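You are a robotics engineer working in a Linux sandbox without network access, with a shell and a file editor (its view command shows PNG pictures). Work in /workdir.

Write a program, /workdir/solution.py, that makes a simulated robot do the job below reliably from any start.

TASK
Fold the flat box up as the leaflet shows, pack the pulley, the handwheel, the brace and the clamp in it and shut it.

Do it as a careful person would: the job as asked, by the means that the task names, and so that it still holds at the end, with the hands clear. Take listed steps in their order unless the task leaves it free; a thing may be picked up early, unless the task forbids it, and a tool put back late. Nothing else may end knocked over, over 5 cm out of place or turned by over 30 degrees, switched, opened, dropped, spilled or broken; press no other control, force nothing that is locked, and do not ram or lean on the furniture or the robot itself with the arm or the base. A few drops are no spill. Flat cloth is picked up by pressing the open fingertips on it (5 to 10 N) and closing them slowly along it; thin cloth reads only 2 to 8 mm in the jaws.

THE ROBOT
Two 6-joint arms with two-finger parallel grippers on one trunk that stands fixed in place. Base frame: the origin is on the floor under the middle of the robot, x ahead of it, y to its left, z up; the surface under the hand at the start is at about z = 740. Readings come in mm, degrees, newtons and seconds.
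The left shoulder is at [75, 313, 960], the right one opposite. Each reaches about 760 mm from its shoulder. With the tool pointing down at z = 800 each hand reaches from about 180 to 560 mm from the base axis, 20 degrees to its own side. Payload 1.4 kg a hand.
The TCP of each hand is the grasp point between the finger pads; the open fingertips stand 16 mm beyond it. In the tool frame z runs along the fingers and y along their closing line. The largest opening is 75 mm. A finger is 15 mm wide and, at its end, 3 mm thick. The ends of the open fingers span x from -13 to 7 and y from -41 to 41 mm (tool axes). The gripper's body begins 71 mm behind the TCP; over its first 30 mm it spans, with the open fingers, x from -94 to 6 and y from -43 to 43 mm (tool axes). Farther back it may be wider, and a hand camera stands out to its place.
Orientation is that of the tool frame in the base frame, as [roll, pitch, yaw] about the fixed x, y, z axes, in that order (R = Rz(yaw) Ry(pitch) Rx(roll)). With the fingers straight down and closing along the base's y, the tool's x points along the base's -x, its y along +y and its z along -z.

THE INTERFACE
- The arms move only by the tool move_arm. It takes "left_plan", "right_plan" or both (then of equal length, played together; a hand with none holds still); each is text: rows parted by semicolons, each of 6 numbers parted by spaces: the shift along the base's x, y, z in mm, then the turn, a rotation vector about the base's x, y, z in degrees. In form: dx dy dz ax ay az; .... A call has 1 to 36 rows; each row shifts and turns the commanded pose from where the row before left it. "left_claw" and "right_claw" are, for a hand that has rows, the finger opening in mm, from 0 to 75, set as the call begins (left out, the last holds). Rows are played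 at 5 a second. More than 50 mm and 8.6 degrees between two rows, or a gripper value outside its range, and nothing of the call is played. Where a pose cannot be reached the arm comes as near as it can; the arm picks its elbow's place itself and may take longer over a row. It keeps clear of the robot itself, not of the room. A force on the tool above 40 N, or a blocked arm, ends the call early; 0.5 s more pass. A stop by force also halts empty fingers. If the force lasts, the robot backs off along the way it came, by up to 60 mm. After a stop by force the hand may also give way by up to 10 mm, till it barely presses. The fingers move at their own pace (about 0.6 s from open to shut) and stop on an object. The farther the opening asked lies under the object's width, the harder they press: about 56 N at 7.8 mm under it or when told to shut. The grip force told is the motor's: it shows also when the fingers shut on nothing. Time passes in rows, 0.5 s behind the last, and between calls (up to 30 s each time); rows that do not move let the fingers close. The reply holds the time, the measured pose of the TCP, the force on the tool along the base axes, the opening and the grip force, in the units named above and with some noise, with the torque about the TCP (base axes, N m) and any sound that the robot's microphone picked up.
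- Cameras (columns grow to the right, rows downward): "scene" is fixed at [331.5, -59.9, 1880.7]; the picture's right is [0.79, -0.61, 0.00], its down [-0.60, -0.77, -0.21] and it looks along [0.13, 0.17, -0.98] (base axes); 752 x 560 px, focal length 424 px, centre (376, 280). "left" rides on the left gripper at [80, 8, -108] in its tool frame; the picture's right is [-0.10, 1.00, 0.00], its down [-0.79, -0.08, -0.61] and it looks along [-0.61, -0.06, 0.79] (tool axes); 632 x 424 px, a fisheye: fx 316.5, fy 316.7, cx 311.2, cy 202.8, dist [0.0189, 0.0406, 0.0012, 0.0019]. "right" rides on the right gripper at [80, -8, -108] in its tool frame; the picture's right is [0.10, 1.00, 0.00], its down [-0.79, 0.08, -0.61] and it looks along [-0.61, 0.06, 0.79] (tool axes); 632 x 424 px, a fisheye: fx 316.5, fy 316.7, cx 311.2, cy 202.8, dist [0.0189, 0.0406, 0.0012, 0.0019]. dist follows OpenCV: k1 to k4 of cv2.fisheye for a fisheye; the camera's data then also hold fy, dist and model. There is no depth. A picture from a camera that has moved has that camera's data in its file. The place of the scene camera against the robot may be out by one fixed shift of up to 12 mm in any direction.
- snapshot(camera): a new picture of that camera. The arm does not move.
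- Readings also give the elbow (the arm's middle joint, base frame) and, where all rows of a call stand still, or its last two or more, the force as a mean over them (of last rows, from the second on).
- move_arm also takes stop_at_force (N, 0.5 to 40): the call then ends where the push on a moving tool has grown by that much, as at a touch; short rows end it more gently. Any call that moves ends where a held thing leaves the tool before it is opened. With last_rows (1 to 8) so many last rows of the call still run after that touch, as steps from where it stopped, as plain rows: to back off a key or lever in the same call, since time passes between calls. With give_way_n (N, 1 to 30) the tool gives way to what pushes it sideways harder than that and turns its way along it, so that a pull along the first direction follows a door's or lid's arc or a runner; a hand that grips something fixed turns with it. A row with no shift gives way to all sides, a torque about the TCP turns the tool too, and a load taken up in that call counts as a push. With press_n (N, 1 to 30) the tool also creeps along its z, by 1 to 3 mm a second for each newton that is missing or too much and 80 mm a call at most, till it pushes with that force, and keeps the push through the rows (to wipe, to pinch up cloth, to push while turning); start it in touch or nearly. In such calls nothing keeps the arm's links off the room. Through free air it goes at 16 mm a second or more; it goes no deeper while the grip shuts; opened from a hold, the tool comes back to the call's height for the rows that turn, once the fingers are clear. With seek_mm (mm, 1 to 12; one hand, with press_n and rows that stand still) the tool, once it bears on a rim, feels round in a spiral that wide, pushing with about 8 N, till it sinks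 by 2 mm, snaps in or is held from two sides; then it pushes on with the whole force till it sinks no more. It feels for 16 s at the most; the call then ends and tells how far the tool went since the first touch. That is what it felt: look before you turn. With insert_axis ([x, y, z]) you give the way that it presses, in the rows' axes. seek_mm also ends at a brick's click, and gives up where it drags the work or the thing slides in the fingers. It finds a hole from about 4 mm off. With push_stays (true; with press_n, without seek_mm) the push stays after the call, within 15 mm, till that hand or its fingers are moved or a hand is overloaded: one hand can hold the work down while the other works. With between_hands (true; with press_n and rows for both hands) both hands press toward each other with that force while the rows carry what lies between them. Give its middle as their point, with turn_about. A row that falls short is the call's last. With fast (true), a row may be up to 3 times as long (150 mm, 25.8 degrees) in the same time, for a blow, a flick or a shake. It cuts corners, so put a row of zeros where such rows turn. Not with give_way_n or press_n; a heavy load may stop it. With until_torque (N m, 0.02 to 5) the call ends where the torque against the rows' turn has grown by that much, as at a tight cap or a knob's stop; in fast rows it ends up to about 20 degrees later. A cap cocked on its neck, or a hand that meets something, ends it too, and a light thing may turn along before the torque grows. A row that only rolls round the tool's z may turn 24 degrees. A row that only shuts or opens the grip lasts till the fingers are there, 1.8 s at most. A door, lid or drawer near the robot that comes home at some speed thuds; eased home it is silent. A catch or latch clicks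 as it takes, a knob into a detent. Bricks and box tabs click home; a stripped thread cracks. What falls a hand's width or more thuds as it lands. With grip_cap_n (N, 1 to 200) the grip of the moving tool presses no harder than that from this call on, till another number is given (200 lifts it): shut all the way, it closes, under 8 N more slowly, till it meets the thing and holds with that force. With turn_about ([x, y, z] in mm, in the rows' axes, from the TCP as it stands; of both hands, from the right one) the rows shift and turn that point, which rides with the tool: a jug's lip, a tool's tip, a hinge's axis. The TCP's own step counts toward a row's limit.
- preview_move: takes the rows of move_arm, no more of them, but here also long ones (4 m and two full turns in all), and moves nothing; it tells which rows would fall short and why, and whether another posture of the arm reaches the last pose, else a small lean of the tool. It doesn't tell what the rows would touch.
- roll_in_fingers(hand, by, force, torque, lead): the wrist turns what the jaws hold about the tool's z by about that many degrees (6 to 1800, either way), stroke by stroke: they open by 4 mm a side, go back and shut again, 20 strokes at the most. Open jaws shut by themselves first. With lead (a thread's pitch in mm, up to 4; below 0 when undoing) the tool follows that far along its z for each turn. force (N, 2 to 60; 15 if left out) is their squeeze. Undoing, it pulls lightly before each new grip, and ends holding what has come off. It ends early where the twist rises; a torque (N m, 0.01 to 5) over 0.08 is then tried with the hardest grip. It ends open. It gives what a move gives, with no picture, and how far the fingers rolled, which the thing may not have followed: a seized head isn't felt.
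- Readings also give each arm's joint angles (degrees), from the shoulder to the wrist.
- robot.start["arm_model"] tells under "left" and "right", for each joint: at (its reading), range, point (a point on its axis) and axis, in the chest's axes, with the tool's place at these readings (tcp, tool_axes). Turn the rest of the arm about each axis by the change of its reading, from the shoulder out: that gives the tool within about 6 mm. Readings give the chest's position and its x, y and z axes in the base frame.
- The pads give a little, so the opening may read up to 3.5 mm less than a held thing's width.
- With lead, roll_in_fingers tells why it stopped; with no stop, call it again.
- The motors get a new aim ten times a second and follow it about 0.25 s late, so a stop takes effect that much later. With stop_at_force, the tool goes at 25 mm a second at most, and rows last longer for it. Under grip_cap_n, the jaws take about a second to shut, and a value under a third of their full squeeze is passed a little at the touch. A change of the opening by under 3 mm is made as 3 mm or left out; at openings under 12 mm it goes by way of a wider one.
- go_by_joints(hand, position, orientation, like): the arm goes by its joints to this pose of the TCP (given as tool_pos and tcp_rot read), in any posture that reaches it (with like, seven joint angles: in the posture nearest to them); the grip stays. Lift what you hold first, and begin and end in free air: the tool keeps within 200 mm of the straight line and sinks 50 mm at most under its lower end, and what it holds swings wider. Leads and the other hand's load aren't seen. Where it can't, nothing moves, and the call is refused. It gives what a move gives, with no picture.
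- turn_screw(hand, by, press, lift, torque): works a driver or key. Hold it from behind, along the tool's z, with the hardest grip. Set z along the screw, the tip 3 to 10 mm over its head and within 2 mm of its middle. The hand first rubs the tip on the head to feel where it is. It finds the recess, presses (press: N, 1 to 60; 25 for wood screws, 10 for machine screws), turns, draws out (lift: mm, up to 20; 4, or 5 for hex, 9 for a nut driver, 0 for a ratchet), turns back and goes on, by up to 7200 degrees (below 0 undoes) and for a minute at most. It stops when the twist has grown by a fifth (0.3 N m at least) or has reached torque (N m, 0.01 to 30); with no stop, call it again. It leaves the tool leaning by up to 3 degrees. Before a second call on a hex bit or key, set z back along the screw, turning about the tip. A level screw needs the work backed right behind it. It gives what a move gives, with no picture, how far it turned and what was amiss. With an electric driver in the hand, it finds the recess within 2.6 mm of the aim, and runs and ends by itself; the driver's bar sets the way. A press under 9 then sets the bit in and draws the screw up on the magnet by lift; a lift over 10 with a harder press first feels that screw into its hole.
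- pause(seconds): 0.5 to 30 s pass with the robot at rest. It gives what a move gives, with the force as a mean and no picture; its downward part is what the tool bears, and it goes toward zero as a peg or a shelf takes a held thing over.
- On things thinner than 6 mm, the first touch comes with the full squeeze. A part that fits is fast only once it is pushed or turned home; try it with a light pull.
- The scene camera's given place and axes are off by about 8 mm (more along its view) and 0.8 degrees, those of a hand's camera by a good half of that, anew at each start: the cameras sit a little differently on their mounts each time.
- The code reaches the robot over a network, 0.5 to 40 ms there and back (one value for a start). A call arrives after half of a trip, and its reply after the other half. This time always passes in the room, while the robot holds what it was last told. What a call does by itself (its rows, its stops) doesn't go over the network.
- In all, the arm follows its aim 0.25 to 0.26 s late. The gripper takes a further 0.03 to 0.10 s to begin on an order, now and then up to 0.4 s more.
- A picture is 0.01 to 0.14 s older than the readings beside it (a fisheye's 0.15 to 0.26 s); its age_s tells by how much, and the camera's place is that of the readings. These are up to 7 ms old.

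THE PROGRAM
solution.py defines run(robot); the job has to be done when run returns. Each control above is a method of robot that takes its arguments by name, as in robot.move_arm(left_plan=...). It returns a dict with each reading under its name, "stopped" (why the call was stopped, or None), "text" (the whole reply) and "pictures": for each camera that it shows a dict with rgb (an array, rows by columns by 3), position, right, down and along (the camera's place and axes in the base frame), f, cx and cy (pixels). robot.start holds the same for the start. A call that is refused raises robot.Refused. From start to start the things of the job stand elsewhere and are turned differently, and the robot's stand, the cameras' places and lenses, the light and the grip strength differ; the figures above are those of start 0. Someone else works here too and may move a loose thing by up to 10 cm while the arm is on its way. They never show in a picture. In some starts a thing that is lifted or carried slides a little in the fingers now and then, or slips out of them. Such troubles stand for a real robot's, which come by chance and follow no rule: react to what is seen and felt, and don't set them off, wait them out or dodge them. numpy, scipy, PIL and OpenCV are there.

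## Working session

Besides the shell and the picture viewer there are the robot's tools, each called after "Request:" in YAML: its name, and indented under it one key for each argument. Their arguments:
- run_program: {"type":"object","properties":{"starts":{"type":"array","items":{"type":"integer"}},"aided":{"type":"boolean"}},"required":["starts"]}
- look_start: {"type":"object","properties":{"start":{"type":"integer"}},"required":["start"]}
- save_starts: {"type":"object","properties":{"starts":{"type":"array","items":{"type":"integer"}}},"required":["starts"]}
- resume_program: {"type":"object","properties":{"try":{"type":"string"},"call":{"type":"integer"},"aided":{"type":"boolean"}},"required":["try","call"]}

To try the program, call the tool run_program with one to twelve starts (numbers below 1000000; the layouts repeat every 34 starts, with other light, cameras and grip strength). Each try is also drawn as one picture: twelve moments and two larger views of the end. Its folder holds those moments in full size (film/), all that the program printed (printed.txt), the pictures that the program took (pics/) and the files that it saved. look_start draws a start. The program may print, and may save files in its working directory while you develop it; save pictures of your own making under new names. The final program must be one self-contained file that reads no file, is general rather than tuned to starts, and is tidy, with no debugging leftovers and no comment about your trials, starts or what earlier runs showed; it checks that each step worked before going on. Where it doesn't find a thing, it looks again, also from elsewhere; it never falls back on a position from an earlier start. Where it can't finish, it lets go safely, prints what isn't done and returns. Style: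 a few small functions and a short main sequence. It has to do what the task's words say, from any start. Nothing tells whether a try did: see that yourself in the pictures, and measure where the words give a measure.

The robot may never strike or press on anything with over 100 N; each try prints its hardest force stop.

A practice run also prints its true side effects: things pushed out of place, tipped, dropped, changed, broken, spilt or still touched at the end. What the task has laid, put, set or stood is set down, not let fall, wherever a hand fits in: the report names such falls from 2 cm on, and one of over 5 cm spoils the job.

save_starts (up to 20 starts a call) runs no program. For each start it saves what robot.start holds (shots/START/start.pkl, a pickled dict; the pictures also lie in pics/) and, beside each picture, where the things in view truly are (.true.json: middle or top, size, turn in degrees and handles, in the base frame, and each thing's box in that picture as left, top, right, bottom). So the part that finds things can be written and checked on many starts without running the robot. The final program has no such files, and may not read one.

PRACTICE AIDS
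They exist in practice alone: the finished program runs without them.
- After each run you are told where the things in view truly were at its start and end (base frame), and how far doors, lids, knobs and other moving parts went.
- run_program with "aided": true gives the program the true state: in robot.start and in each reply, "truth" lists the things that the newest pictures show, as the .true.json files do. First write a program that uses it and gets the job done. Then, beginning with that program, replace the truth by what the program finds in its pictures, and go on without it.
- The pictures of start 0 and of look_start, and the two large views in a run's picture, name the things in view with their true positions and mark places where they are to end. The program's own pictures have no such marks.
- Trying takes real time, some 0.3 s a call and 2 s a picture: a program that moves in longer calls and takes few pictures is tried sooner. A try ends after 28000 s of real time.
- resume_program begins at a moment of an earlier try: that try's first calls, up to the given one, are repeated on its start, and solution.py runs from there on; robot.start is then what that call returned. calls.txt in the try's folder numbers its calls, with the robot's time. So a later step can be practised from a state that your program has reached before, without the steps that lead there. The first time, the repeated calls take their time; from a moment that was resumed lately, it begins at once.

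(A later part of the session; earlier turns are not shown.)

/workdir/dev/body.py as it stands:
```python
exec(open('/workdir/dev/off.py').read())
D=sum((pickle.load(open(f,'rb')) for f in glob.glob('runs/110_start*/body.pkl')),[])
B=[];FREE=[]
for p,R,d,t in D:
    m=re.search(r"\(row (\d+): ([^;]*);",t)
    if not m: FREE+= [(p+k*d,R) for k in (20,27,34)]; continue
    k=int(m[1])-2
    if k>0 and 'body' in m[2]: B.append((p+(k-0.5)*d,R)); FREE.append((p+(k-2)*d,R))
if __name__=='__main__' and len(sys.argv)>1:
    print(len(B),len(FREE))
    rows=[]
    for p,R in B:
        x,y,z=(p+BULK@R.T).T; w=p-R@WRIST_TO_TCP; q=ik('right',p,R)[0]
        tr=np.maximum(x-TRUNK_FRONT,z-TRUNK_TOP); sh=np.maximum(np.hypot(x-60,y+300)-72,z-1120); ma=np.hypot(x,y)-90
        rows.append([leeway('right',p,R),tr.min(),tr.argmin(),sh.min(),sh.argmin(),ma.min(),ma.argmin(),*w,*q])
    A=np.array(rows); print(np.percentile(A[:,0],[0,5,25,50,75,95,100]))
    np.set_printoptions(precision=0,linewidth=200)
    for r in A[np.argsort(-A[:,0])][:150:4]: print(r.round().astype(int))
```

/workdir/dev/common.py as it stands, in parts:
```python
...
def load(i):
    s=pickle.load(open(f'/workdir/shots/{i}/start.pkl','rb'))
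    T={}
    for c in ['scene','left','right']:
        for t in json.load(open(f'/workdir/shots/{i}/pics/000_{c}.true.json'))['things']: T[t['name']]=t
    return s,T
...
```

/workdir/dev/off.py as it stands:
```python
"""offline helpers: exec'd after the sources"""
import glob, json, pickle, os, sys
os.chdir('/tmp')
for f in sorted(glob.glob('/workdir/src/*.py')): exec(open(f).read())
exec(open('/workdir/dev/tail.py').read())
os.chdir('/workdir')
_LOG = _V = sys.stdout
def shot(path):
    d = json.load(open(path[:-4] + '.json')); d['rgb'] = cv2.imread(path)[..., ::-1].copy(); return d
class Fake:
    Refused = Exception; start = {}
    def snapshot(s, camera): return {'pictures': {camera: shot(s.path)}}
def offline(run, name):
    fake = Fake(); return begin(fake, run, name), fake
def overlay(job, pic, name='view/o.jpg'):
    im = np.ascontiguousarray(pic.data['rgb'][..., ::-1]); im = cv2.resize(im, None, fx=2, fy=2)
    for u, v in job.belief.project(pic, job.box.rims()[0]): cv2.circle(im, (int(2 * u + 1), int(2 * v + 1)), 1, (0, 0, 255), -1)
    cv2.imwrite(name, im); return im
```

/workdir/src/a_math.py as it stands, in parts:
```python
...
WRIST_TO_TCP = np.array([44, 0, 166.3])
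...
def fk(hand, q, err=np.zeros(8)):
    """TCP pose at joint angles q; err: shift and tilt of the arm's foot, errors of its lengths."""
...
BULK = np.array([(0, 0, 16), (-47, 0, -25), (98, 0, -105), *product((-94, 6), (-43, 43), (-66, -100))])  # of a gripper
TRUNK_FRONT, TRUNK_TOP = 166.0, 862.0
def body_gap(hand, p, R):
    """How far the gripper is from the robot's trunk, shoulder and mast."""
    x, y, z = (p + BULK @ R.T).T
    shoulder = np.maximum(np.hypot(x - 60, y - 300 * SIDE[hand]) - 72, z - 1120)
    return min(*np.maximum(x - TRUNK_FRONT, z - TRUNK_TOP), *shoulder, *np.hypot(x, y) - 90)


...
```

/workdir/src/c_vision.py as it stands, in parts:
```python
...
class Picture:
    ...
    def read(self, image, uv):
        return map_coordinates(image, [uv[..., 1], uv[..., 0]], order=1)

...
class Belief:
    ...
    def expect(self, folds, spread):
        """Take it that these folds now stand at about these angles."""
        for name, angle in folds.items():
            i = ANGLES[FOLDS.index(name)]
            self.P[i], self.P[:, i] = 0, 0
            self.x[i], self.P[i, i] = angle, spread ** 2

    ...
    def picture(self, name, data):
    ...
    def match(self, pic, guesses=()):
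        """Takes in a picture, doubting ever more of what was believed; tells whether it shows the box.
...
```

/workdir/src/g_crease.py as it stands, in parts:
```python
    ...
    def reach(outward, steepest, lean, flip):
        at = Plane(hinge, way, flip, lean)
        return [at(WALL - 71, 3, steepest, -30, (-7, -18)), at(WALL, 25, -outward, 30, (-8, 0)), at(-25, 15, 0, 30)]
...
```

```bash
cd /workdir; for s in 324 222 392; do echo "--- $s"; n=$(grep -n MISHAP runs/122_start$s/moves.txt | head -1 | cut -d: -f1); sed -n "$((n-22)),$((n+22))p" runs/122_start$s/moves.txt | cut -c1-210; done
```

```text
--- 324
240 sweep_up r [127 134 186] F [0 0 0] w 40.0 g 0   
241 raise_front l [  97 -172  129] F [ 4 -8  0] w 0.0 g 40   
243 look left 1.00/0.5 [ 370.5 -359.3 -182.3] err [-6.6  0.8 -1. ] {'front': (90, 51), 'near front ear': (82, 86)}
244 raise_front l [ 157 -855  184] F [2 2 0] w 0.0 g 41   
244 == raise front t=649 [ 377.2 -360.   178.7] {'front': 51, 'near side': 80, 'far side': 79, 'near front ear': 86, 'far front ear': 86, 'near back ear': 92, 'far back ear': 90}
244 choose carry r [11, [[96, 50], [1, 0], 1, -10]] 6
245 hold_wall r [107  51  80] F [-1  0 -2] w 56.2 g 0   
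247 look right 0.69/None [ 369.8 -363.8 -181.7] err [-7.4 -3.7 -0.3] {'front': (93, 51), 'near front ear': (82, 86)}
248 hold_wall r [98 50 17] F [-4  1 -1] w 56.2 g 0   
249 hold_wall r [97 49 17] F [ 2 -1  0] w 2.1 g 53   {'near side': 90}
250 carry r [ 111 -103   32] F [ 1 -1  0] w 2.1 g 53   {'near side': 86}
251 let_wall_go r [97 49 18] F [-2  0 -2] w 2.1 g 52   {'near side': 90}
252 let_wall_go r [98 50 78] F [0 1 3] w 40.0 g 0   {'near side': 80}
254 look right 0.80/None [ 359.3 -209.7 -180.5] err [-7.3 -4.6 -0.9] {'front': (92, 50), 'near front ear': (82, 86)}
254 choose hold_wall r [[96, 50], [1, 0], 1, -30] 22
255 hold_wall r [107  50  80] F [-1  0 -1] w 56.2 g 0   
257 look right 0.69/None [ 359.3 -208.8 -180.2] err [-7.3 -3.8 -0.7] {'front': (92, 50), 'near front ear': (82, 86)}
258 hold_wall r [97 50 16] F [-2  0 -1] w 56.2 g 0   
259 hold_wall r [97 49 16] F [ 1 -1 -1] w 2.1 g 53   {'near side': 89}
259 choose plane l [[0, 0], [0, 1], -1, 20] 6
260 roll_front l [  -4 -136   88] F [-2  7 -9] w 29.9 g 0   {'front': 47}
262 look left 0.51/3 [ 359.3 -208.8 -180.2] err [-6.8  0.2  1.7] {'front': (92, 47), 'near side': (81, 90), 'near front ear': (82, 87)}
262 MISHAP roll front the box is not as expected  [ 366.1 -209.1  178. ]
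263 withdraw r [102  72  79] F [1 0 2] w 22.1 g 0   {'front': 45, 'near side': 80}
264 withdraw l [  11 -168  138] F [ 3 -3  1] w 49.9 g 0   {'front': 43}
265 withdraw l [ 114 -708  184] F [ 0  0 -1] w 49.9 g 0   
266 withdraw r [119 286 185] F [-1  0 -2] w 22.1 g 0   
267 search scene 1.14
267 look scene 0.72/None [ 359.8 -219.8 -182.3] err [-5.7 -5.5 -0.7] {'front': (92, 43), 'near front ear': (82, 86)}
267 choose hold_wall r [[96, 50], [1, 0], 1, -30] 21
268 hold_wall r [106  50  79] F [ 0  0 -1] w 56.2 g 0   
270 look right 0.70/None [ 359.4 -219.4 -182.2] err [-6.2 -5.2 -0.6] {'front': (92, 43), 'near front ear': (82, 86)}
271 hold_wall r [96 50 16] F [-3  0 -1] w 56.2 g 0   {'near back ear': 89}
272 hold_wall r [96 50 16] F [ 2  0 -1] w 2.1 g 53   {'near side': 90}
272 choose plane l [[0, 0], [0, 1], -1, 30] 23
273 roll_front l [  -1 -139   80] F [ 0  0 -1] w 29.9 g 0   
275 look left 0.52/3 [ 359.4 -219.4 -182.2] err [-7.3 -5.4 -0.5] {'front': (92, 43), 'near side': (81, 90), 'near front ear': (82, 86)}
275 MISHAP roll front the box is not as expected  [ 366.6 -214.   178.3]
276 withdraw r [99 73 78] F [1 0 1] w 22.1 g 0   {'near side': 80}
277 withdraw l [  19 -167  129] F [ 1 -2  2] w 49.9 g 0   {'front': 40}
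278 withdraw l [ 139 -713  184] F [ 0  1 -1] w 49.9 g 0   
279 withdraw r [108 281 186] F [ 1  0 -1] w 22.1 g 0   
280 search scene 1.15
280 look scene 0.70/None [ 360.7 -218.7 -182.1] err [-5.9 -5.  -0.5] {'front': (92, 40), 'near front ear': (82, 86)}
280 choose hold_wall r [[96, 50], [1, 0], 1, -30] 22
--- 222
310 sweep_up r [  0 353  28] F [-2  4 -2] w 0.0 g 40   
310 sweep_up l [  0 -87  15] F [ 3 -5  0] w 8.6 g 54   
311 sweep_up r [ -1 308   7] F [ 0 -5  3] w 0.0 g 40   
312 sweep_up r [ -1 307  28] F [ 1 -4  3] w 0.0 g 40   {'lid': 6}
312 sweep_up l [  0 -85  12] F [  2  -2 -15] w 8.6 g 53   {'lid': 6}
312 under  [ 364.3 -201.2 -179.1]
313 sweep_up r [-12  12 199] F [ -3 -12  -7] w 0.0 g 41   {'lid': 25, 'flap': -19}
314 sweep_up r [-12  12 199] F [ -2 -11  -6] w 0.0 g 40   
314 sweep  [ 366.7 -200.  -178.8]
316 sweep_up r [ -1 295 148] F [-1  6  0] w 0.0 g 40   {'lid': 10, 'flap': -8}
317 let_wall_go l [  0 -84  15] F [-3  5 -1] w 8.6 g 53   
318 let_wall_go l [  0 -83  77] F [-5  8  0] w 39.6 g 0   
319 sweep_up l [ 112 -714  183] F [0 1 0] w 39.6 g 0   {'back': 43}
320 look_at_lid r [119 112 239] F [2 0 0] w 75.0 g 0   
322 look right 0.92/0.5 [ 362.8 -209.2 -179.2] err [-3.2 -8.2 -0.2] {'flap': (0, -8)}
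322 == raise lid t=808 [ 366. -201. -179.] {'front': 89, 'rim': 90, 'inner': 89, 'back': 43, 'lid': 10, 'flap': -8, 'near side': 90, 'far side': 89, 'near front ear': 90, 'far front ear': 90, 'near back ear': 9
323 carry r [122 287 187] F [ 0  1 -1] w 75.0 g 0   
323 choose carry l [7, [[50, -81], [0, -1], 1, -32]] 5
324 hold_wall l [ 51 -91  79] F [ 0  0 -2] w 55.6 g 0   
326 look left 0.96/0.5 [ 363.3 -206.1 -179.4] err [-2.7 -5.1 -0.4] {'flap': (0, -8)}
327 hold_wall l [ 53 -87  55] F [ 0 -2 -3] w 55.6 g 0  ["left hand out of reach, approached as far as the arm can: row 3 (row 3: the arm would meet the robot's body; s"] 
328 hold_wall l [ 52 -85  56] F [-1  2 -4] w 0.0 g 41  ["left hand out of reach, approached as far as the arm can: row 1 (row 1: the arm would meet the robot's body; s"] 
328 MISHAP fold wing far wing the wall is not in the fingers  [ 366. -197. -180.]
329 withdraw l [ 74 -88 114] F [0 1 2] w 20.0 g 0   
330 withdraw l [ 105 -714  183] F [ 0  0 -1] w 20.0 g 0   {'back': 41}
331 search scene 1.16
331 look scene 0.72/None [ 363.3 -205.2 -180.4] err [ -2.  -10.2  -0.4] {'flap': (0, -8)}
331 choose carry l [7, [[50, -81], [0, -1], 1, -32]] 8
332 hold_wall l [ 48 -91  80] F [ 1 -3  0] w 56.0 g 0   
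334 look left 0.93/0.5 [ 363.9 -202.2 -180.8] err [-1.6 -7.2 -0.7] {'flap': (0, -8)}
335 hold_wall l [ 50 -88  54] F [ 1 -3 -5] w 56.0 g 0  ["left hand out of reach, approached as far as the arm can: row 3 (row 3: the arm would meet the robot's body; s"] 
336 hold_wall l [ 49 -87  54] F [-1  3 -4] w 4.5 g 53  ["left hand out of reach, approached as far as the arm can: row 1 (row 1: the arm would meet the robot's body; s"] 
336 MISHAP fold wing far wing the wall is not in the fingers  [ 364.7 -190.5  179.1]
337 withdraw l [ 71 -89 114] F [0 1 1] w 24.4 g 0   
338 withdraw l [ 121 -705  183] F [ 0  0 -2] w 24.4 g 0   
339 search scene 1.15
339 look scene 0.73/None [ 363.3 -199.8 -181.6] err [-1.5 -9.  -0.8] {'back': (44, 40), 'flap': (0, -8)}
339 choose carry l [11, [[50, -81], [0, -1], 1, -39]] 4
340 hold_wall l [ 50 -90  78] F [-2  4  0] w 56.6 g 0   
342 look left 0.79/None [ 363.1 -198.6 -181.6] err [-1.5 -8.1 -0.7] {'flap': (0, -8)}
343 hold_wall l [ 49 -88  75] F [-1  1 -2] w 56.6 g 0  ["left hand out of reach, approached as far as the arm can: row 1 (row 1: the arm would meet the robot's body; s"] 
344 hold_wall l [ 50 -87  76] F [ 0 -1 -4] w 0.0 g 41  ["left hand out of reach, approached as far as the arm can: row 1 (row 1: the arm would meet the robot's body; s"] 
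344 MISHAP fold wing far wing the wall is not in the fingers  [ 364.7 -190.5  179.1]
345 withdraw l [ 78 -88 134] F [ 4 -6  0] w 20.0 g 0   
346 withdraw l [ 131 -700  186] F [ 0  0 -1] w 20.0 g 0   
--- 392
304 sweep_up r [ -1 349  28] F [ 0  3 -1] w 0.0 g 40   
304 sweep_up l [  0 -83  21] F [ 4 -5  1] w 8.6 g 53   
305 sweep_up r [  0 304   7] F [ 0  0 -1] w 0.0 g 41   
306 sweep_up r [ -1 303  28] F [ 0 -3  2] w 0.0 g 40   {'lid': 7}
306 sweep_up l [  0 -81  17] F [ -4   5 -16] w 8.6 g 53   {'lid': 7}
306 under  [ 365.2 -207.  -179.3]
307 sweep_up r [-14  12 198] F [  0 -12  -4] w 0.0 g 40   {'lid': 26, 'flap': -29}
308 sweep_up r [-14  12 198] F [  0 -12  -4] w 0.0 g 40   
308 sweep  [ 366.4 -206.  -179.5]
310 sweep_up r [  0 292 148] F [-2  4  0] w 0.0 g 40   {'lid': 11, 'flap': -14}
311 let_wall_go l [ -1 -80  21] F [ 7 -7 -1] w 8.6 g 53   
312 let_wall_go l [  0 -80  84] F [-1  0 -1] w 39.7 g 0   
313 sweep_up l [ 117 -712  186] F [1 1 0] w 39.7 g 0   {'back': 43}
314 look_at_lid r [119 108 239] F [-1  0  0] w 74.8 g 0   
316 look right 0.90/0.5 [ 361.6 -213.6 -180.1] err [-3.4 -8.6 -0.1] {'flap': (0, -14)}
316 == raise lid t=807 [ 365. -205. -180.] {'front': 89, 'rim': 89, 'inner': 90, 'back': 43, 'lid': 11, 'flap': -14, 'near side': 90, 'far side': 89, 'near front ear': 90, 'far front ear': 90, 'near back ear': 
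317 carry r [118 284 187] F [ 0  0 -1] w 74.8 g 0   
317 choose carry l [7, [[50, -81], [0, -1], 1, -32]] 5
318 hold_wall l [ 52 -89  81] F [ 0 -1  0] w 55.6 g 0   
320 look left 0.97/0.5 [ 362.1 -211.8 -180.3] err [-2.9 -6.8 -0.3] {'flap': (0, -14)}
321 hold_wall l [ 51 -88  56] F [ 0 -1 -2] w 55.6 g 0  ["left hand out of reach, approached as far as the arm can: row 3 (row 3: the arm would meet the robot's body; s"] 
322 hold_wall l [ 50 -87  56] F [ 0  1 -2] w 0.0 g 41  ["left hand out of reach, approached as far as the arm can: row 1 (row 1: the arm would meet the robot's body; s"] 
322 MISHAP fold wing far wing the wall is not in the fingers  [ 366. -196.  179.]
323 withdraw l [ 73 -87 115] F [-1  0  3] w 19.9 g 0   
324 withdraw l [ 116 -714  180] F [0 0 0] w 19.9 g 0   {'back': 41}
325 search scene 1.18
325 look scene 0.71/None [ 361.5 -199.1 -183.5] err [ -4.1 -12.   -0.5] {'back': (44, 41), 'flap': (0, -14)}
325 choose carry l [11, [[50, -81], [0, -1], 1, -39]] 5
326 hold_wall l [ 53 -91  77] F [ 0 -1 -1] w 56.1 g 0   
328 look left 0.72/None [ 362.2 -196.3 -183.8] err [-3.5 -9.3 -0.8] {'flap': (0, -14)}
329 hold_wall l [ 54 -86  76] F [ 0  0 -1] w 56.1 g 0  ["left hand out of reach, approached as far as the arm can: row 1 (row 1: the arm would meet the robot's body; s"] 
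330 hold_wall l [ 53 -85  75] F [-2  2  0] w 0.0 g 37  ["left hand out of reach, approached as far as the arm can: row 1 (row 1: the arm would meet the robot's body; s"] 
330 MISHAP fold wing far wing the wall is not in the fingers  [ 365.7 -187.   177. ]
331 withdraw l [ 79 -86 135] F [ 1 -3  2] w 19.9 g 0   
332 withdraw l [ 156 -690  184] F [-1 -1 -1] w 19.9 g 0   
333 search scene 1.18
333 look scene 0.72/None [ 362.  -196.9 -183.7] err [-3.6 -9.9 -0.7] {'back': (44, 41), 'flap': (0, -14)}
333 choose carry l [11, [[50, -81], [0, -1], 1, -39]] 6
334 hold_wall l [ 50 -91  81] F [ 1  0 -2] w 56.1 g 0   
336 look left 0.73/None [ 362.1 -196.1 -183.8] err [-3.5 -9.1 -0.9] {'back': (44, 41), 'flap': (0, -14)}
337 hold_wall l [ 49 -91  75] F [-2  6 -2] w 56.1 g 0  ["left hand out of reach, approached as far as the arm can: row 1 (row 1: the arm would meet the robot's body; s"] 
338 hold_wall l [ 50 -89  75] F [ 1 -2 -3] w 0.0 g 37  ["left hand out of reach, approached as far as the arm can: row 1 (row 1: the arm would meet the robot's body; s"] 
338 MISHAP fold wing far wing the wall is not in the fingers  [ 365.7 -187.   177. ]
339 withdraw l [ 76 -91 133] F [ 2 -5  2] w 19.9 g 0   
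340 withdraw l [ 156 -692  184] F [ 0  0 -1] w 19.9 g 0   
```

```bash
cd /workdir; cat > dev/bd.py <<'E'
exec(open('/workdir/dev/off.py').read())
import re
for d in sorted(glob.glob('runs/1[0-9][0-9]_start*')):
    try: L=open(d+'/moves.txt').read().split('\n'); log=pickle.load(open(d+'/log.pkl','rb'))
    except Exception: continue
    for l in L:
        m=re.match(r'(\d+) (\w+) ([lr]) .*(left|right) hand out of reach.*meet',l)
        if m and m[3]==m[4][0]:
            e=[e for e in log if e[0]==int(m[1]) and e[2]==m[4]]
            if not e: continue
            q=e[0][3]; p,R=fk(m[4],q); w=p-R@WRIST_TO_TCP
            B=p+BULK@R.T; g=np.maximum(B[:,0]-TRUNK_FRONT,B[:,2]-TRUNK_TOP)
            print(d[5:],m[1],m[2],m[3],'p',p.round(),'wrist',w.round(),'gap',round(body_gap(m[4],p,R)),'worst',BULK[g.argmin()],B[g.argmin()].round(),'q',q.round())
E
python3 dev/bd.py; grep -h "meet the robot" runs/122_start222/log.txt | head -2; ls dev/*.py | tr '\n' ' ' | cut -c1-1500
```

```text
100_start1 28 spin r p [ 301. -435.  757.] wrist [ 302. -431.  929.] gap 30 worst [  98    0 -105] [ 196. -372.  833.] q [-28.  20. 138.   6.  92.   1.]
100_start1 305 bend_on_lid r p [ 144. -227.  985.] wrist [  78. -171. 1134.] gap -52 worst [ 0  0 16] [ 152. -228.  971.] q [ 82. -32. 130.  83. 119.  13.]
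100_start1 306 bend_on_lid r p [ 144. -228.  986.] wrist [  76. -172. 1134.] gap -51 worst [ 0  0 16] [ 152. -230.  972.] q [ 83. -32. 130.  83. 120.  13.]
100_start1 317 bend_on_lid r p [ 142. -229.  984.] wrist [  77. -171. 1132.] gap -53 worst [ 0  0 16] [ 150. -230.  970.] q [ 82. -32. 130.  83. 119.  14.]
100_start1 318 bend_on_lid r p [ 142. -229.  987.] wrist [  74. -172. 1134.] gap -50 worst [ 0  0 16] [ 150. -230.  973.] q [ 84. -32. 130.  84. 120.  14.]
100_start1 329 bend_on_lid r p [ 142. -226.  983.] wrist [  75. -169. 1132.] gap -54 worst [ 0  0 16] [ 149. -227.  969.] q [ 83. -31. 131.  83. 120.  15.]
100_start1 330 bend_on_lid r p [ 143. -226.  985.] wrist [  76. -170. 1133.] gap -51 worst [ 0  0 16] [ 151. -228.  971.] q [ 83. -31. 130.  83. 120.  13.]
100_start1 341 bend_on_lid r p [ 141. -226.  982.] wrist [  76. -171. 1132.] gap -57 worst [ 0  0 16] [ 149. -227.  968.] q [ 83. -32. 131.  83. 119.  16.]
100_start1 342 bend_on_lid r p [ 141. -226.  986.] wrist [  73. -172. 1134.] gap -53 worst [ 0  0 16] [ 149. -227.  972.] q [ 84. -32. 130.  84. 120.  15.]
100_start1 353 bend_on_lid r p [ 139. -226.  982.] wrist [  74. -172. 1131.] gap -58 worst [ 0  0 16] [ 147. -227.  968.] q [ 84. -32. 131.  83. 120.  17.]
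100_start1 354 bend_on_lid r p [ 140. -227.  986.] wrist [  71. -173. 1134.] gap -54 worst [ 0  0 16] [ 148. -228.  972.] q [ 85. -32. 130.  84. 120.  16.]
100_start2 320 bend r p [ 185. -124.  890.] wrist [  52. -119.  998.] gap 8 worst [-94  43 -66] [ 72. -79. 887.] q [ 93. -13. 153.  28. 133. -37.]
100_start2 321 bend r p [ 185. -124.  889.] wrist [  51. -119.  997.] gap 8 worst [-94  43 -66] [ 71. -79. 886.] q [ 93. -13. 153.  28. 133. -38.]
100_start2 372 find_part l p [208. 246. 890.] wrist [ 252.  231. 1056.] gap -11 worst [ 0  0 16] [208. 246. 874.] q [ 20. -11. 136.  56.  89.  -1.]
100_start29 364 bend r p [ 198. -134.  886.] wrist [  65. -120.  993.] gap 18 worst [-94  43 -66] [ 85. -87. 880.] q [ 89. -13. 153.  27. 133. -42.]
100_start29 365 bend r p [ 198. -134.  885.] wrist [  64. -121.  993.] gap 17 worst [-94  43 -66] [ 85. -87. 879.] q [ 89. -13. 154.  27. 133. -42.]
100_start32 335 bend r p [ 206. -126.  883.] wrist [  73. -110.  992.] gap 15 worst [-94  43 -66] [ 91. -82. 877.] q [ 86.  -9. 151.  26. 131. -47.]
100_start32 336 bend r p [ 206. -126.  883.] wrist [  73. -110.  992.] gap 14 worst [-94  43 -66] [ 91. -82. 876.] q [ 86.  -9. 151.  25. 131. -47.]
100_start4 351 bend r p [ 206. -137.  880.] wrist [  83. -152. 1000.] gap 28 worst [-94  43 -66] [  88. -103.  890.] q [ 81. -27. 162.  18. 122. -55.]
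100_start4 352 bend r p [ 205. -137.  880.] wrist [  83. -151.  999.] gap 28 worst [-94  43 -66] [  88. -103.  890.] q [ 81. -27. 162.  18. 122. -55.]
101_start29 33 drag r p [ 221. -324.  884.] wrist [ 265. -326. 1050.] gap -7 worst [ 0  0 16] [ 221. -325.  868.] q [ -7. -10. 136.  54.  91.  -2.]
104_start0 330 bend r p [ 204. -125.  883.] wrist [  76. -110.  997.] gap 15 worst [-94  43 -66] [ 93. -73. 884.] q [ 85. -11. 151.  25. 129. -42.]
104_start0 331 bend r p [ 204. -126.  882.] wrist [  77. -112.  997.] gap 16 worst [-94  43 -66] [ 93. -74. 885.] q [ 85. -12. 152.  25. 129. -42.]
104_start1 318 bend r p [ 198. -165.  883.] wrist [  75. -150. 1002.] gap 31 worst [-94  43 -66] [  92. -103.  893.] q [ 84. -24. 158.  30. 129. -35.]
104_start1 319 bend r p [ 198. -166.  882.] wrist [  74. -151. 1001.] gap 30 worst [-94  43 -66] [  92. -104.  892.] q [ 85. -24. 158.  29. 129. -35.]
104_start13 337 bend r p [ 225. -112.  884.] wrist [ 91. -99. 991.] gap 14 worst [-94  43 -66] [111. -69. 876.] q [ 81.  -7. 151.  19. 131. -53.]
104_start13 338 bend r p [ 225. -112.  884.] wrist [ 90. -99. 991.] gap 14 worst [-94  43 -66] [111. -69. 876.] q [ 81.  -7. 151.  19. 131. -53.]
104_start22 455 bend r p [ 219. -116.  884.] wrist [  84. -102.  989.] gap 15 worst [-94  43 -66] [107. -67. 877.] q [ 83.  -8. 151.  19. 132. -48.]
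104_start22 456 bend r p [ 219. -115.  883.] wrist [  84. -100.  988.] gap 14 worst [-94  43 -66] [107. -66. 876.] q [ 83.  -7. 151.  19. 132. -47.]
104_start8 28 stroke r p [ 206. -260.  873.] wrist [ 249. -265. 1040.] gap 1 worst [ 0  0 16] [ 206. -260.  857.] q [ 11. -13. 141.  52.  91.  19.]
104_start8 29 stroke r p [ 206. -260.  873.] wrist [ 249. -265. 1040.] gap 1 worst [ 0  0 16] [ 206. -260.  857.] q [ 11. -13. 141.  52.  91.  19.]
104_start8 318 bend r p [ 206. -172.  877.] wrist [  92. -151. 1004.] gap 30 worst [-47   0 -25] [ 176. -131.  892.] q [ 78. -24. 158.  29. 124. -39.]
104_start8 319 bend r p [ 206. -172.  876.] wrist [  92. -152. 1003.] gap 29 worst [-47   0 -25] [ 176. -131.  891.] q [ 78. -25. 158.  28. 124. -39.]
105_start35 276 hold_wall l p [302. -50. 823.] wrist [243. -56. 984.] gap -4 worst [  98    0 -105] [162. -52. 853.] q [ 63.  33. 101.  30. 122.  58.]
105_start35 277 hold_wall l p [303. -50. 823.] wrist [243. -57. 984.] gap -4 worst [  98    0 -105] [162. -52. 853.] q [ 63.  33. 101.  30. 122.  58.]
105_start35 283 hold_wall l p [300. -50. 824.] wrist [241. -55. 985.] gap -7 worst [  98    0 -105] [159. -52. 854.] q [ 63.  32. 102.  30. 122.  58.]
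105_start35 284 hold_wall l p [300. -49. 823.] wrist [241. -54. 984.] gap -7 worst [  98    0 -105] [159. -51. 853.] q [ 63.  32. 102.  30. 121.  58.]
105_start35 290 hold_wall l p [300. -49. 824.] wrist [242. -55. 986.] gap -6 worst [  98    0 -105] [160. -51. 855.] q [ 63.  32. 102.  31. 121.  58.]
105_start35 291 hold_wall l p [300. -49. 824.] wrist [242. -55. 985.] gap -6 worst [  98    0 -105] [160. -51. 854.] q [ 63.  32. 102.  30. 121.  58.]
105_start35 297 hold_wall l p [301. -48. 824.] wrist [243. -52. 985.] gap -5 worst [  98    0 -105] [161. -48. 854.] q [ 63.  32. 102.  29. 121.  57.]
105_start35 298 hold_wall l p [301. -47. 823.] wrist [242. -53. 984.] gap -5 worst [  98    0 -105] [161. -49. 853.] q [ 63.  32. 103.  29. 121.  58.]
105_start35 304 hold_wall l p [302. -49. 824.] wrist [243. -55. 985.] gap -5 worst [  98    0 -105] [161. -51. 854.] q [ 63.  32. 102.  30. 121.  58.]
105_start35 305 hold_wall l p [302. -49. 823.] wrist [243. -55. 984.] gap -5 worst [  98    0 -105] [161. -51. 853.] q [ 63.  32. 102.  30. 121.  58.]
105_start43 15 stroke r p [ 229. -301.  758.] wrist [ 259. -263.  923.] gap 14 worst [  98    0 -105] [ 180. -383.  866.] q [ 11.  13. 151.  18.  90. -47.]
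105_start43 17 drag r p [ 189. -282.  868.] wrist [ 245. -270. 1031.] gap -12 worst [ 0  0 16] [ 188. -281.  852.] q [  9. -11. 142.  54.  86. -17.]
105_start43 18 drag r p [ 190. -282.  868.] wrist [ 245. -270. 1031.] gap -12 worst [ 0  0 16] [ 188. -281.  852.] q [  9. -11. 142.  54.  86. -17.]
105_start43 277 hold_wall l p [301. -76. 824.] wrist [242. -78. 985.] gap -5 worst [  98    0 -105] [161. -73. 854.] q [ 64.  36.  96.  31. 121.  57.]
105_start43 278 hold_wall l p [301. -76. 823.] wrist [243. -77. 985.] gap -5 worst [  98    0 -105] [161. -72. 853.] q [ 64.  36.  96.  31. 121.  57.]
105_start43 284 hold_wall l p [300. -76. 824.] wrist [242. -78. 986.] gap -6 worst [  98    0 -105] [160. -74. 855.] q [ 64.  36.  95.  32. 121.  58.]
105_start43 285 hold_wall l p [300. -76. 822.] wrist [242. -79. 984.] gap -6 worst [  98    0 -105] [160. -74. 853.] q [ 64.  36.  95.  32. 121.  58.]
105_start43 291 hold_wall l p [301. -75. 824.] wrist [242. -77. 986.] gap -5 worst [  98    0 -105] [161. -73. 854.] q [ 64.  36.  96.  32. 121.  58.]
105_start43 292 hold_wall l p [302. -75. 823.] wrist [242. -77. 984.] gap -5 worst [  98    0 -105] [161. -73. 852.] q [ 64.  36.  96.  31. 122.  58.]
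105_start43 298 hold_wall l p [301. -75. 823.] wrist [242. -78. 985.] gap -6 worst [  98    0 -105] [160. -72. 854.] q [ 64.  36.  95.  32. 121.  58.]
105_start43 299 hold_wall l p [301. -76. 822.] wrist [242. -78. 984.] gap -6 worst [  98    0 -105] [160. -73. 852.] q [ 64.  36.  96.  32. 121.  58.]
105_start43 305 hold_wall l p [300. -75. 824.] wrist [241. -76. 986.] gap -7 worst [  98    0 -105] [159. -71. 854.] q [ 64.  35.  96.  31. 121.  58.]
105_start43 306 hold_wall l p [300. -74. 823.] wrist [240. -76. 985.] gap -7 worst [  98    0 -105] [159. -72. 853.] q [ 64.  36.  96.  31. 121.  58.]
105_start48 304 bend r p [ 210. -139.  881.] wrist [  84. -120.  997.] gap 22 worst [-94  43 -66] [102. -82. 884.] q [ 82. -14. 154.  24. 129. -42.]
105_start48 305 bend r p [ 210. -138.  880.] wrist [  83. -120.  995.] gap 20 worst [-94  43 -66] [101. -82. 882.] q [ 83. -13. 154.  24. 129. -42.]
105_start56 324 bend r p [ 219. -127.  883.] wrist [  86. -116.  991.] gap 15 worst [-94  43 -66] [106. -82. 877.] q [ 82. -12. 155.  19. 131. -51.]
105_start56 325 bend r p [ 220. -127.  882.] wrist [  86. -115.  990.] gap 14 worst [-94  43 -66] [106. -81. 876.] q [ 82. -12. 154.  18. 131. -51.]
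105_start60 45 stroke r p [ 199. -307.  864.] wrist [ 281. -386.  992.] gap 28 worst [ 0  0 16] [ 194. -302.  849.] q [-21.  11. 132.  62.  79.  14.]
105_start60 46 stroke r p [ 196. -301.  863.] wrist [ 280. -381.  990.] gap 25 worst [ 0  0 16] [ 191. -296.  848.] q [-20.  11. 132.  61.  78.  16.]
105_start60 50 stroke r p [ 199. -302.  864.] wrist [ 284. -382.  991.] gap 28 worst [ 0  0 16] [ 194. -297.  849.] q [-20.  12. 131.  62.  78.  16.]
105_start60 51 stroke r p [ 196. -299.  862.] wrist [ 281. -379.  988.] gap 25 worst [ 0  0 16] [ 191. -293.  848.] q [-20.  12. 132.  61.  78.  16.]
105_start60 55 stroke r p [ 200. -302.  862.] wrist [ 283. -382.  989.] gap 29 worst [ 0  0 16] [ 195. -296.  848.] q [-20.  12. 131.  61.  78.  16.]
105_start60 56 stroke r p [ 197. -298.  860.] wrist [ 283. -379.  986.] gap 26 worst [ 0  0 16] [ 192. -293.  846.] q [-19.  13. 132.  61.  78.  17.]
105_start60 60 stroke r p [ 200. -308.  862.] wrist [ 282. -387.  991.] gap 29 worst [ 0  0 16] [ 195. -302.  848.] q [-21.  12. 131.  61.  78.  14.]
105_start60 61 stroke r p [ 197. -301.  862.] wrist [ 281. -382.  988.] gap 25 worst [ 0  0 16] [ 191. -295.  847.] q [-20.  12. 132.  61.  78.  16.]
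105_start67 341 bend r p [ 183. -107.  891.] wrist [  56. -135. 1003.] gap 10 worst [ 0  0 16] [ 192. -101.  879.] q [ 92. -23. 159.  17. 128. -49.]
105_start67 342 bend r p [ 183. -104.  892.] wrist [  56. -134. 1003.] gap 9 worst [ 0  0 16] [193. -98. 880.] q [ 91. -23. 159.  16. 128. -49.]
109_start46 148 bend r p [ 294. -111.  786.] wrist [306. -70. 953.] gap 73 worst [  98    0 -105] [ 239. -194.  890.] q [ 43.  28. 117.  33.  93. -17.]
109_start60 322 bend r p [ 215. -134.  877.] wrist [  94. -149.  998.] gap 26 worst [-94  43 -66] [  97. -103.  888.] q [ 77. -26. 162.  15. 119. -61.]
109_start60 323 bend r p [ 215. -134.  877.] wrist [  94. -149.  998.] gap 26 worst [-94  43 -66] [  97. -103.  888.] q [ 77. -25. 162.  16. 119. -61.]
109_start74 312 bend r p [ 223. -130.  883.] wrist [  92. -105.  993.] gap 14 worst [-94  43 -66] [110. -81. 876.] q [ 81.  -8. 150.  24. 130. -50.]
109_start74 313 bend r p [ 223. -130.  883.] wrist [  92. -106.  992.] gap 14 worst [-94  43 -66] [111. -81. 876.] q [ 81.  -8. 151.  24. 130. -50.]
109_start76 34 drag r p [ 219. -277.  869.] wrist [ 261. -268. 1035.] gap -7 worst [ 0  0 16] [ 219. -276.  853.] q [  9.  -9. 139.  50.  89.  -7.]
109_start76 35 drag r p [ 219. -277.  869.] wrist [ 262. -268. 1035.] gap -6 worst [ 0  0 16] [ 219. -276.  853.] q [  9.  -9. 139.  50.  89.  -7.]
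109_start76 44 drag r p [ 207. -250.  868.] wrist [ 247. -231. 1034.] gap -7 worst [ 0  0 16] [ 206. -250.  852.] q [ 20. -10. 140.  51.  89. -11.]
109_start76 45 drag r p [ 207. -250.  868.] wrist [ 247. -230. 1034.] gap -7 worst [ 0  0 16] [ 206. -250.  852.] q [ 20. -10. 140.  51.  89. -11.]
109_start76 350 bend r p [ 197. -185.  881.] wrist [  85. -163. 1010.] gap 25 worst [-47   0 -25] [ 167. -144.  896.] q [ 79. -29. 159.  35. 124. -37.]
109_start76 351 bend r p [ 197. -184.  881.] wrist [  85. -163. 1010.] gap 25 worst [-47   0 -25] [ 166. -143.  897.] q [ 80. -29. 158.  35. 124. -37.]
109_start77 315 bend r p [ 191. -183.  886.] wrist [  74. -168. 1011.] gap 20 worst [ 0  0 16] [ 201. -181.  873.] q [ 84. -32. 159.  36. 126. -33.]
109_start77 316 bend r p [ 191. -183.  885.] wrist [  73. -169. 1010.] gap 19 worst [ 0  0 16] [ 200. -181.  873.] q [ 84. -32. 160.  36. 126. -34.]
109_start86 356 bend_on_lid r p [ 154. -194.  920.] wrist [  44. -201. 1052.] gap -10 worst [ 0  0 16] [ 163. -190.  908.] q [ 99. -46. 154.  58. 127. -16.]
109_start86 357 bend r p [ 175. -187.  895.] wrist [  62. -194. 1025.] gap 1 worst [ 0  0 16] [ 185. -182.  883.] q [ 89. -45. 161.  43. 125. -30.]
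109_start86 358 bend r p [ 175. -187.  894.] wrist [  62. -195. 1023.] gap 1 worst [ 0  0 16] [ 184. -182.  882.] q [ 89. -46. 161.  43. 125. -29.]
109_start86 359 bend r p [ 156. -196.  912.] wrist [  45. -202. 1044.] gap -12 worst [ 0  0 16] [ 165. -191.  900.] q [ 99. -46. 156.  56. 127. -17.]
109_start86 380 bend_on_lid r p [ 108. -197.  947.] wrist [  34. -150. 1095.] gap -13 worst [ 0  0 16] [ 117. -197.  933.] q [100. -23. 135.  78. 123.  44.]
109_start86 381 bend_on_lid r p [ 108. -197.  946.] wrist [  34. -151. 1095.] gap -14 worst [ 0  0 16] [ 117. -197.  933.] q [100. -24. 135.  78. 123.  44.]
115_start247 20 stroke r p [ 230. -301.  758.] wrist [ 260. -264.  923.] gap 14 worst [  98    0 -105] [ 180. -383.  865.] q [ 10.  14. 151.  18.  90. -47.]
115_start247 21 stroke r p [ 211. -300.  763.] wrist [ 253. -265.  926.] gap 11 worst [  98    0 -105] [ 168. -383.  873.] q [ 10.  13. 151.  22.  89. -46.]
115_start247 22 drag r p [ 209. -301.  774.] wrist [ 252. -265.  936.] gap 12 worst [  6  43 -66] [ 178. -282.  844.] q [ 10.  10. 151.  26.  89. -46.]
115_start247 23 drag r p [ 209. -301.  780.] wrist [ 252. -265.  943.] gap 11 worst [  6  43 -66] [ 177. -282.  850.] q [ 10.   8. 150.  28.  88. -46.]
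115_start247 52 stroke l p [ 230. -211.  813.] wrist [ 225. -195.  984.] gap 14 worst [  6 -43 -66] [ 180. -198.  873.] q [72. 59. 54. 46. 90. -0.]
122_start222 327 hold_wall l p [ 307. -113.  809.] wrist [ 262. -114.  975.] gap 4 worst [  98    0 -105] [ 170. -117.  851.] q [ 64.  46.  80.  40. 117.  62.]
122_start222 328 hold_wall l p [ 308. -115.  810.] wrist [ 262. -115.  976.] gap 5 worst [  98    0 -105] [ 171. -118.  850.] q [ 64.  46.  80.  40. 117.  62.]
122_start222 335 hold_wall l p [ 313. -106.  808.] wrist [ 266. -105.  973.] gap 9 worst [  98    0 -105] [ 175. -106.  848.] q [ 63.  44.  84.  37. 117.  60.]
122_start222 336 hold_wall l p [ 314. -106.  808.] wrist [ 267. -105.  974.] gap 10 worst [  98    0 -105] [ 176. -107.  849.] q [ 63.  45.  83.  37. 117.  60.]
122_start222 343 hold_wall l p [ 313. -100.  827.] wrist [ 248. -100.  986.] gap 6 worst [  98    0 -105] [172. -98. 852.] q [ 65.  40.  88.  34. 123.  59.]
122_start222 344 hold_wall l p [ 312. -101.  828.] wrist [ 246. -100.  986.] gap 5 worst [  98    0 -105] [171. -99. 851.] q [ 65.  40.  89.  33. 123.  58.]
122_start222 351 hold_wall l p [312. -95. 829.] wrist [244. -95. 987.] gap 4 worst [  98    0 -105] [170. -94. 852.] q [ 65.  39.  91.  32. 124.  59.]
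122_start222 352 hold_wall l p [311. -96. 829.] wrist [244. -95. 987.] gap 3 worst [  98    0 -105] [169. -94. 852.] q [ 65.  38.  91.  32. 123.  59.]
122_start222 359 hold_wall l p [312. -95. 829.] wrist [245. -96. 987.] gap 5 worst [  98    0 -105] [171. -95. 852.] q [ 65.  39.  90.  33. 124.  59.]
122_start222 360 hold_wall l p [312. -96. 828.] wrist [246. -96. 987.] gap 5 worst [  98    0 -105] [171. -95. 851.] q [ 65.  39.  90.  33. 124.  59.]
122_start392 321 hold_wall l p [ 308. -117.  810.] wrist [ 262. -118.  976.] gap 5 worst [  98    0 -105] [ 171. -119.  851.] q [ 64.  47.  79.  41. 117.  62.]
122_start392 322 hold_wall l p [ 310. -118.  810.] wrist [ 262. -118.  976.] gap 6 worst [  98    0 -105] [ 172. -119.  850.] q [ 64.  47.  79.  40. 118.  62.]
122_start392 329 hold_wall l p [310. -98. 828.] wrist [245. -95. 987.] gap 3 worst [  98    0 -105] [169. -92. 853.] q [ 65.  39.  91.  32. 122.  57.]
122_start392 330 hold_wall l p [311. -98. 827.] wrist [246. -96. 986.] gap 4 worst [  98    0 -105] [170. -92. 852.] q [ 65.  39.  90.  32. 122.  57.]
122_start392 337 hold_wall l p [315. -93. 827.] wrist [249. -90. 985.] gap 7 worst [  98    0 -105] [173. -87. 850.] q [ 64.  38.  92.  30. 122.  56.]
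122_start392 338 hold_wall l p [314. -94. 827.] wrist [248. -90. 985.] gap 7 worst [  98    0 -105] [173. -88. 850.] q [ 64.  38.  93.  29. 122.  56.]
122_start392 345 hold_wall l p [315. -92. 827.] wrist [249. -90. 986.] gap 7 worst [  98    0 -105] [173. -86. 851.] q [ 64.  38.  92.  30. 122.  56.]
122_start392 346 hold_wall l p [315. -93. 826.] wrist [249. -91. 985.] gap 7 worst [  98    0 -105] [173. -86. 851.] q [ 64.  38.  92.  30. 122.  55.]
122_start392 353 hold_wall l p [313. -94. 827.] wrist [247. -92. 986.] gap 6 worst [  98    0 -105] [172. -89. 851.] q [ 64.  38.  92.  30. 122.  57.]
122_start392 354 hold_wall l p [313. -94. 827.] wrist [248. -91. 986.] gap 6 worst [  98    0 -105] [172. -89. 851.] q [ 64.  38.  92.  30. 122.  57.]
327 hold_wall STOP  ["left hand out of reach, approached as far as the arm can: row 3 (row 3: the arm would meet the robot's body; s"]
328 hold_wall STOP  ["left hand out of reach, approached as far as the arm can: row 1 (row 1: the arm would meet the robot's body; s"]
dev/all.py dev/armfit.py dev/armfit2.py dev/b1.py dev/bd.py dev/bites.py dev/body.py dev/body2.py dev/body3.py dev/bundle.py dev/c1.py dev/common.py dev/d1.py dev/d2.py dev/d3.py dev/d4.py dev/dry.py dev/e1.py dev/e10.py dev/e11.py dev/e119.py dev/e12.py dev/e120.py dev/e13.py dev/e14.py dev/e15.py dev/e2.py dev/e20.py dev/e21.py dev/e22.py dev/e23.py dev/e24.py dev/e25.py dev/e26.py dev/e27.py dev/e28.py dev/e29.py dev/e3.py dev/e30.py dev/e31.py dev/e32.py dev/e33.py dev/e34.py dev/e35.py dev/e36.py dev/e37.py dev/e4.py dev/e5.py dev/e6.py dev/e7.py dev/e8.py dev/e9.py dev/f1.py dev/f2.py dev/f3.py dev/f4.py dev/f5.py dev/f6.py dev/f7.py dev/f8.py dev/fing.py dev/fit0.py dev/fr.py dev/g1.py dev/g2.py dev/g3.py dev/grid.py dev/kin.py dev/lib0.py dev/lib1.py dev/lib2.py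 dev/lib3.py dev/lib4.py dev/m1.py dev/m2.py dev/maps.py dev/mkplaces.py dev/montage.py dev/off.py dev/old_crease.py dev/old_crease3.py dev/old_sweep.py dev/p1.py dev/p2.py dev/p3.py dev/pe.py dev/places.py dev/prim.py dev/s1.py dev/stops.py dev/sum.py dev/t.py dev/tail.py dev/top.py dev/tops.py dev/towel.py dev/v1.py dev/v2.py dev/v3.py dev/v4.py dev/w1.py dev/w2.py dev/w3.py dev/w4.py dev/w5.py dev/w6.py dev/w7.py dev/x1.py dev/x2.py 
```

```bash
cd /workdir; cat > /tmp/v.py <<'E'
exec(open('/workdir/dev/off.py').read())
job,f=offline('122_start324','raise front'); pic=job.belief.picture('left',shot('runs/122_start324/pics/243_left.png')); a=overlay(job,pic)
job.belief.expect({'front':51},1); b=overlay(job,pic); cv2.imwrite('view/o.jpg',cv2.resize(np.hstack([a,b]),None,fx=.6,fy=.6))
E
ls runs/122_start324/pics | grep -E "^2[34]"; python3 /tmp/v.py
```

```text
235_left.json
235_left.png
239_right.json
239_right.pngTraceback (most recent call last):
  File "/tmp/v.py", line 2, in <module>
    job,f=offline('122_start324','raise front'); pic=job.belief.picture('left',shot('runs/122_start324/pics/243_left.png')); a=overlay(job,pic)
                                                                               ~~~~^^^^^^^^^^^^^^^^^^^^^^^^^^^^^^^^^^^^^^^
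  File "<string>", line 9, in shot
FileNotFoundError: [Errno 2] No such file or directory: 'runs/122_start324/pics/243_left.json'
```

```bash
cd /workdir; cat > dev/bd2.py <<'E'
exec(open('/workdir/dev/off.py').read())
import re
out=[]
for d in sorted(glob.glob('runs/1[0-9][0-9]_start*')):
    try: L=open(d+'/moves.txt').read().split('\n'); log=pickle.load(open(d+'/log.pkl','rb'))
    except Exception: continue
    bad={int(l.split()[0]) for l in L if 'meet the' in l}
    for e in log:
        p,R=fk(e[2],e[3]); c=p+R@[98,0,-105]
        if c[0]<186 and c[2]<849 and abs(c[1])<330: out.append((round(c[0]),round(c[1]),round(c[2]),e[1],e[2],d[5:],e[0],e[0] in bad,R[:,0].round(2)))
for o in sorted(out,key=lambda o:o[0])[:40]: print(*o)
E
python3 dev/bd2.py; ls runs/122_start324/pics | tr '\n' ' ' | cut -c1-2000 | tail -c 700; sed -n 1,30p dev/body3.py | cut -c1-220
```

```text
175 -106 848 hold_wall left 122_start222 335 True [-0.9 -0.  -0.5]
176 208 825 take_part left 118_start328 439 False [-0.6  0.7 -0.4]
176 205 826 take_part left 118_start362 465 False [-0.6  0.7 -0.4]
176 -107 849 hold_wall left 122_start222 336 True [-0.9 -0.  -0.5]
177 208 825 take_part left 118_start328 438 False [-0.6  0.7 -0.4]
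177 205 826 take_part left 118_start362 466 False [-0.6  0.7 -0.4]
177 -120 848 carry left 122_start358 388 False [-0.9 -0.  -0.4]
177 -122 835 let_wall_go left 122_start358 389 False [-0.9 -0.  -0.4]
178 -57 819 carry left 104_start1 331 False [-0.8  0.  -0.6]
178 -111 846 carry left 118_start324 437 False [-0.9 -0.  -0.4]
178 -111 833 let_wall_go left 118_start324 438 False [-0.9 -0.  -0.4]
179 -111 834 let_wall_go left 118_start222 416 False [-0.9 -0.  -0.4]
180 -59 804 let_wall_go left 104_start1 332 False [-0.8  0.  -0.6]
180 -111 846 carry left 118_start222 415 False [-0.9 -0.  -0.4]
181 264 823 pack left 100_start4 392 False [-0.8  0.5 -0.4]
181 -69 808 let_wall_go left 104_start8 332 False [-0.8 -0.  -0.6]
181 261 827 take_part left 115_start208 526 False [-0.8  0.5 -0.4]
181 261 826 take_part left 115_start208 527 False [-0.8  0.5 -0.4]
181 -85 790 hold_wall left 115_start247 339 False [-0.8  0.  -0.6]
181 264 827 take_part left 117_start310 443 False [-0.8  0.5 -0.4]
181 -87 800 carry left 122_start315 356 False [-0.8  0.  -0.6]
182 264 824 pack left 100_start4 393 False [-0.8  0.5 -0.4]
182 -60 804 hold_wall left 104_start1 287 False [-0.8  0.  -0.6]
182 -60 803 hold_wall left 104_start1 288 False [-0.8  0.  -0.6]
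182 -69 822 carry left 104_start8 331 False [-0.8 -0.  -0.6]
182 197 843 take_part left 105_start56 382 False [-0.7  0.7 -0.3]
182 197 842 take_part left 105_start56 383 False [-0.7  0.7 -0.3]
182 -79 805 hold_wall left 109_start76 320 False [-0.8 -0.  -0.5]
182 -79 804 hold_wall left 109_start76 321 False [-0.8 -0.  -0.6]
182 262 825 take_part left 113_start208 424 False [-0.8  0.5 -0.4]
182 263 824 take_part left 113_start208 425 False [-0.8  0.5 -0.4]
182 -86 790 hold_wall left 115_start247 338 False [-0.8  0.  -0.7]
182 137 849 take_part left 117_start309 457 False [-0.8 -0.6 -0.2]
182 264 827 take_part left 117_start310 442 False [-0.8  0.5 -0.4]
182 -83 790 hold_wall left 118_start315 311 False [-0.8  0.  -0.7]
182 -63 790 hold_wall left 118_start341 324 False [-0.8  0.  -0.6]
182 -87 788 let_wall_go left 122_start315 357 False [-0.8  0.  -0.6]
182 -90 847 let_wall_go left 122_start315 358 False [-0.8  0.  -0.6]
183 -78 823 carry left 109_start76 363 False [-0.8 -0.  -0.6]
183 -78 810 let_wall_go left 109_start76 364 False [-0.8 -0.  -0.6]
ft.json 217_left.png 221_right.json 221_right.png 235_left.json 235_left.png 239_right.json 239_right.png 252_left.json 252_left.png 257_right.json 257_right.png 269_right.json 269_right.png 274_left.json 274_left.png 287_left.json 287_left.png 292_right.json 292_right.png 299_right.json 299_right.png 302_right.json 302_right.png 307_left.json 307_left.png 313_scene.json 313_scene.png 316_right.json 316_right.png 321_left.json 321_left.png 327_scene.json 327_scene.png 330_right.json 330_right.png 335_left.json 335_left.png 341_scene.json 341_scene.png 344_right.json 344_right.png 349_left.json 349_left.png 354_scene.json 354_scene.png 357_right.json 357_right.png 362_left.json 362_left.png 
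import sys; sys.argv=sys.argv[:1]
exec(open('/workdir/dev/body.py').read())
from scipy.optimize import least_squares
import collections
B=[(p,R,60) for p,R in B if p[1]>-370]; FREE=[(p,R,60) for p,R in FREE if p[1]>-370]
for (y,yaw,tilt,case),(p,R,x,why) in pickle.load(open('runs/111_start0/wing.pkl','rb')).items():
    w=44 if case[1]==0 else 2
    if 'body' in why: B.append((p-(540-x-2.5)*X,R,w))
    if x<530: FREE+=[(p-(540-x-k)*X,R,w) for k in (10,35) if 540-x-k>0]
def arr(L): return [np.array(v) for v in zip(*L)]
AB,AF=arr(B),arr(FREE)
S0=np.array([(0,0,8,12),(90,0,-105,25),(-70,25,-75,35),(-10,25,-75,30),(-44,0,-166,45),(-30,0,-30,15.)])
def parts(v,P,Rs,w):
    S=v[5:].reshape(-1,4); S=np.r_[S,S*[1,-1,1,1]]; n=len(S0)
    pts=np.tile(S[:,:3],(len(P),1,1))
    for k in (0,5): pts[:,k,1]+=w/2; pts[:,n+k,1]-=w/2
    W=P[:,None]+np.einsum('nij,nkj->nki',Rs,pts); x,y,z=W[...,0],W[...,1],W[...,2]
    def box(a,b): return np.where((a>0)&(b>0),np.hypot(a,b),np.maximum(a,b))
    return np.stack([box(x-v[0],z-v[1]),box(np.hypot(x-60,y+300)-v[2],z-v[3]),np.hypot(x,y)-v[4]],1)-S[:,3]
def f(v,*A): return parts(v,*A).reshape(len(A[0]),-1).min(1)
v0=np.r_[160,857,55,1010,30,S0.ravel()]
best=None
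rng=np.random.default_rng(0)
for k in range(4):
    r=least_squares(lambda v:np.r_[f(v,*AB),np.minimum(f(v,*AF),0),(v-v0)*0.05],v0+(k>0)*rng.normal(size=len(v0))*10,loss='soft_l1',f_scale=2,max_nfev=40)
    if best is None or r.cost<best.cost: best=r
r=best
print(r.x[:5].round(), r.x[5:].reshape(-1,4).round()); e=f(r.x,*AB); print(np.percentile(e,[0,5,25,50,75,95,100]), np.percentile(f(r.x,*AF),[0,1,5]))
print(collections.Counter((int(k)//12,int(k)%6) for k in parts(r.x,*AB).reshape(len(e),-1).argmin(1)))
for i in np.argsort(-np.abs(e))[:10]:
```

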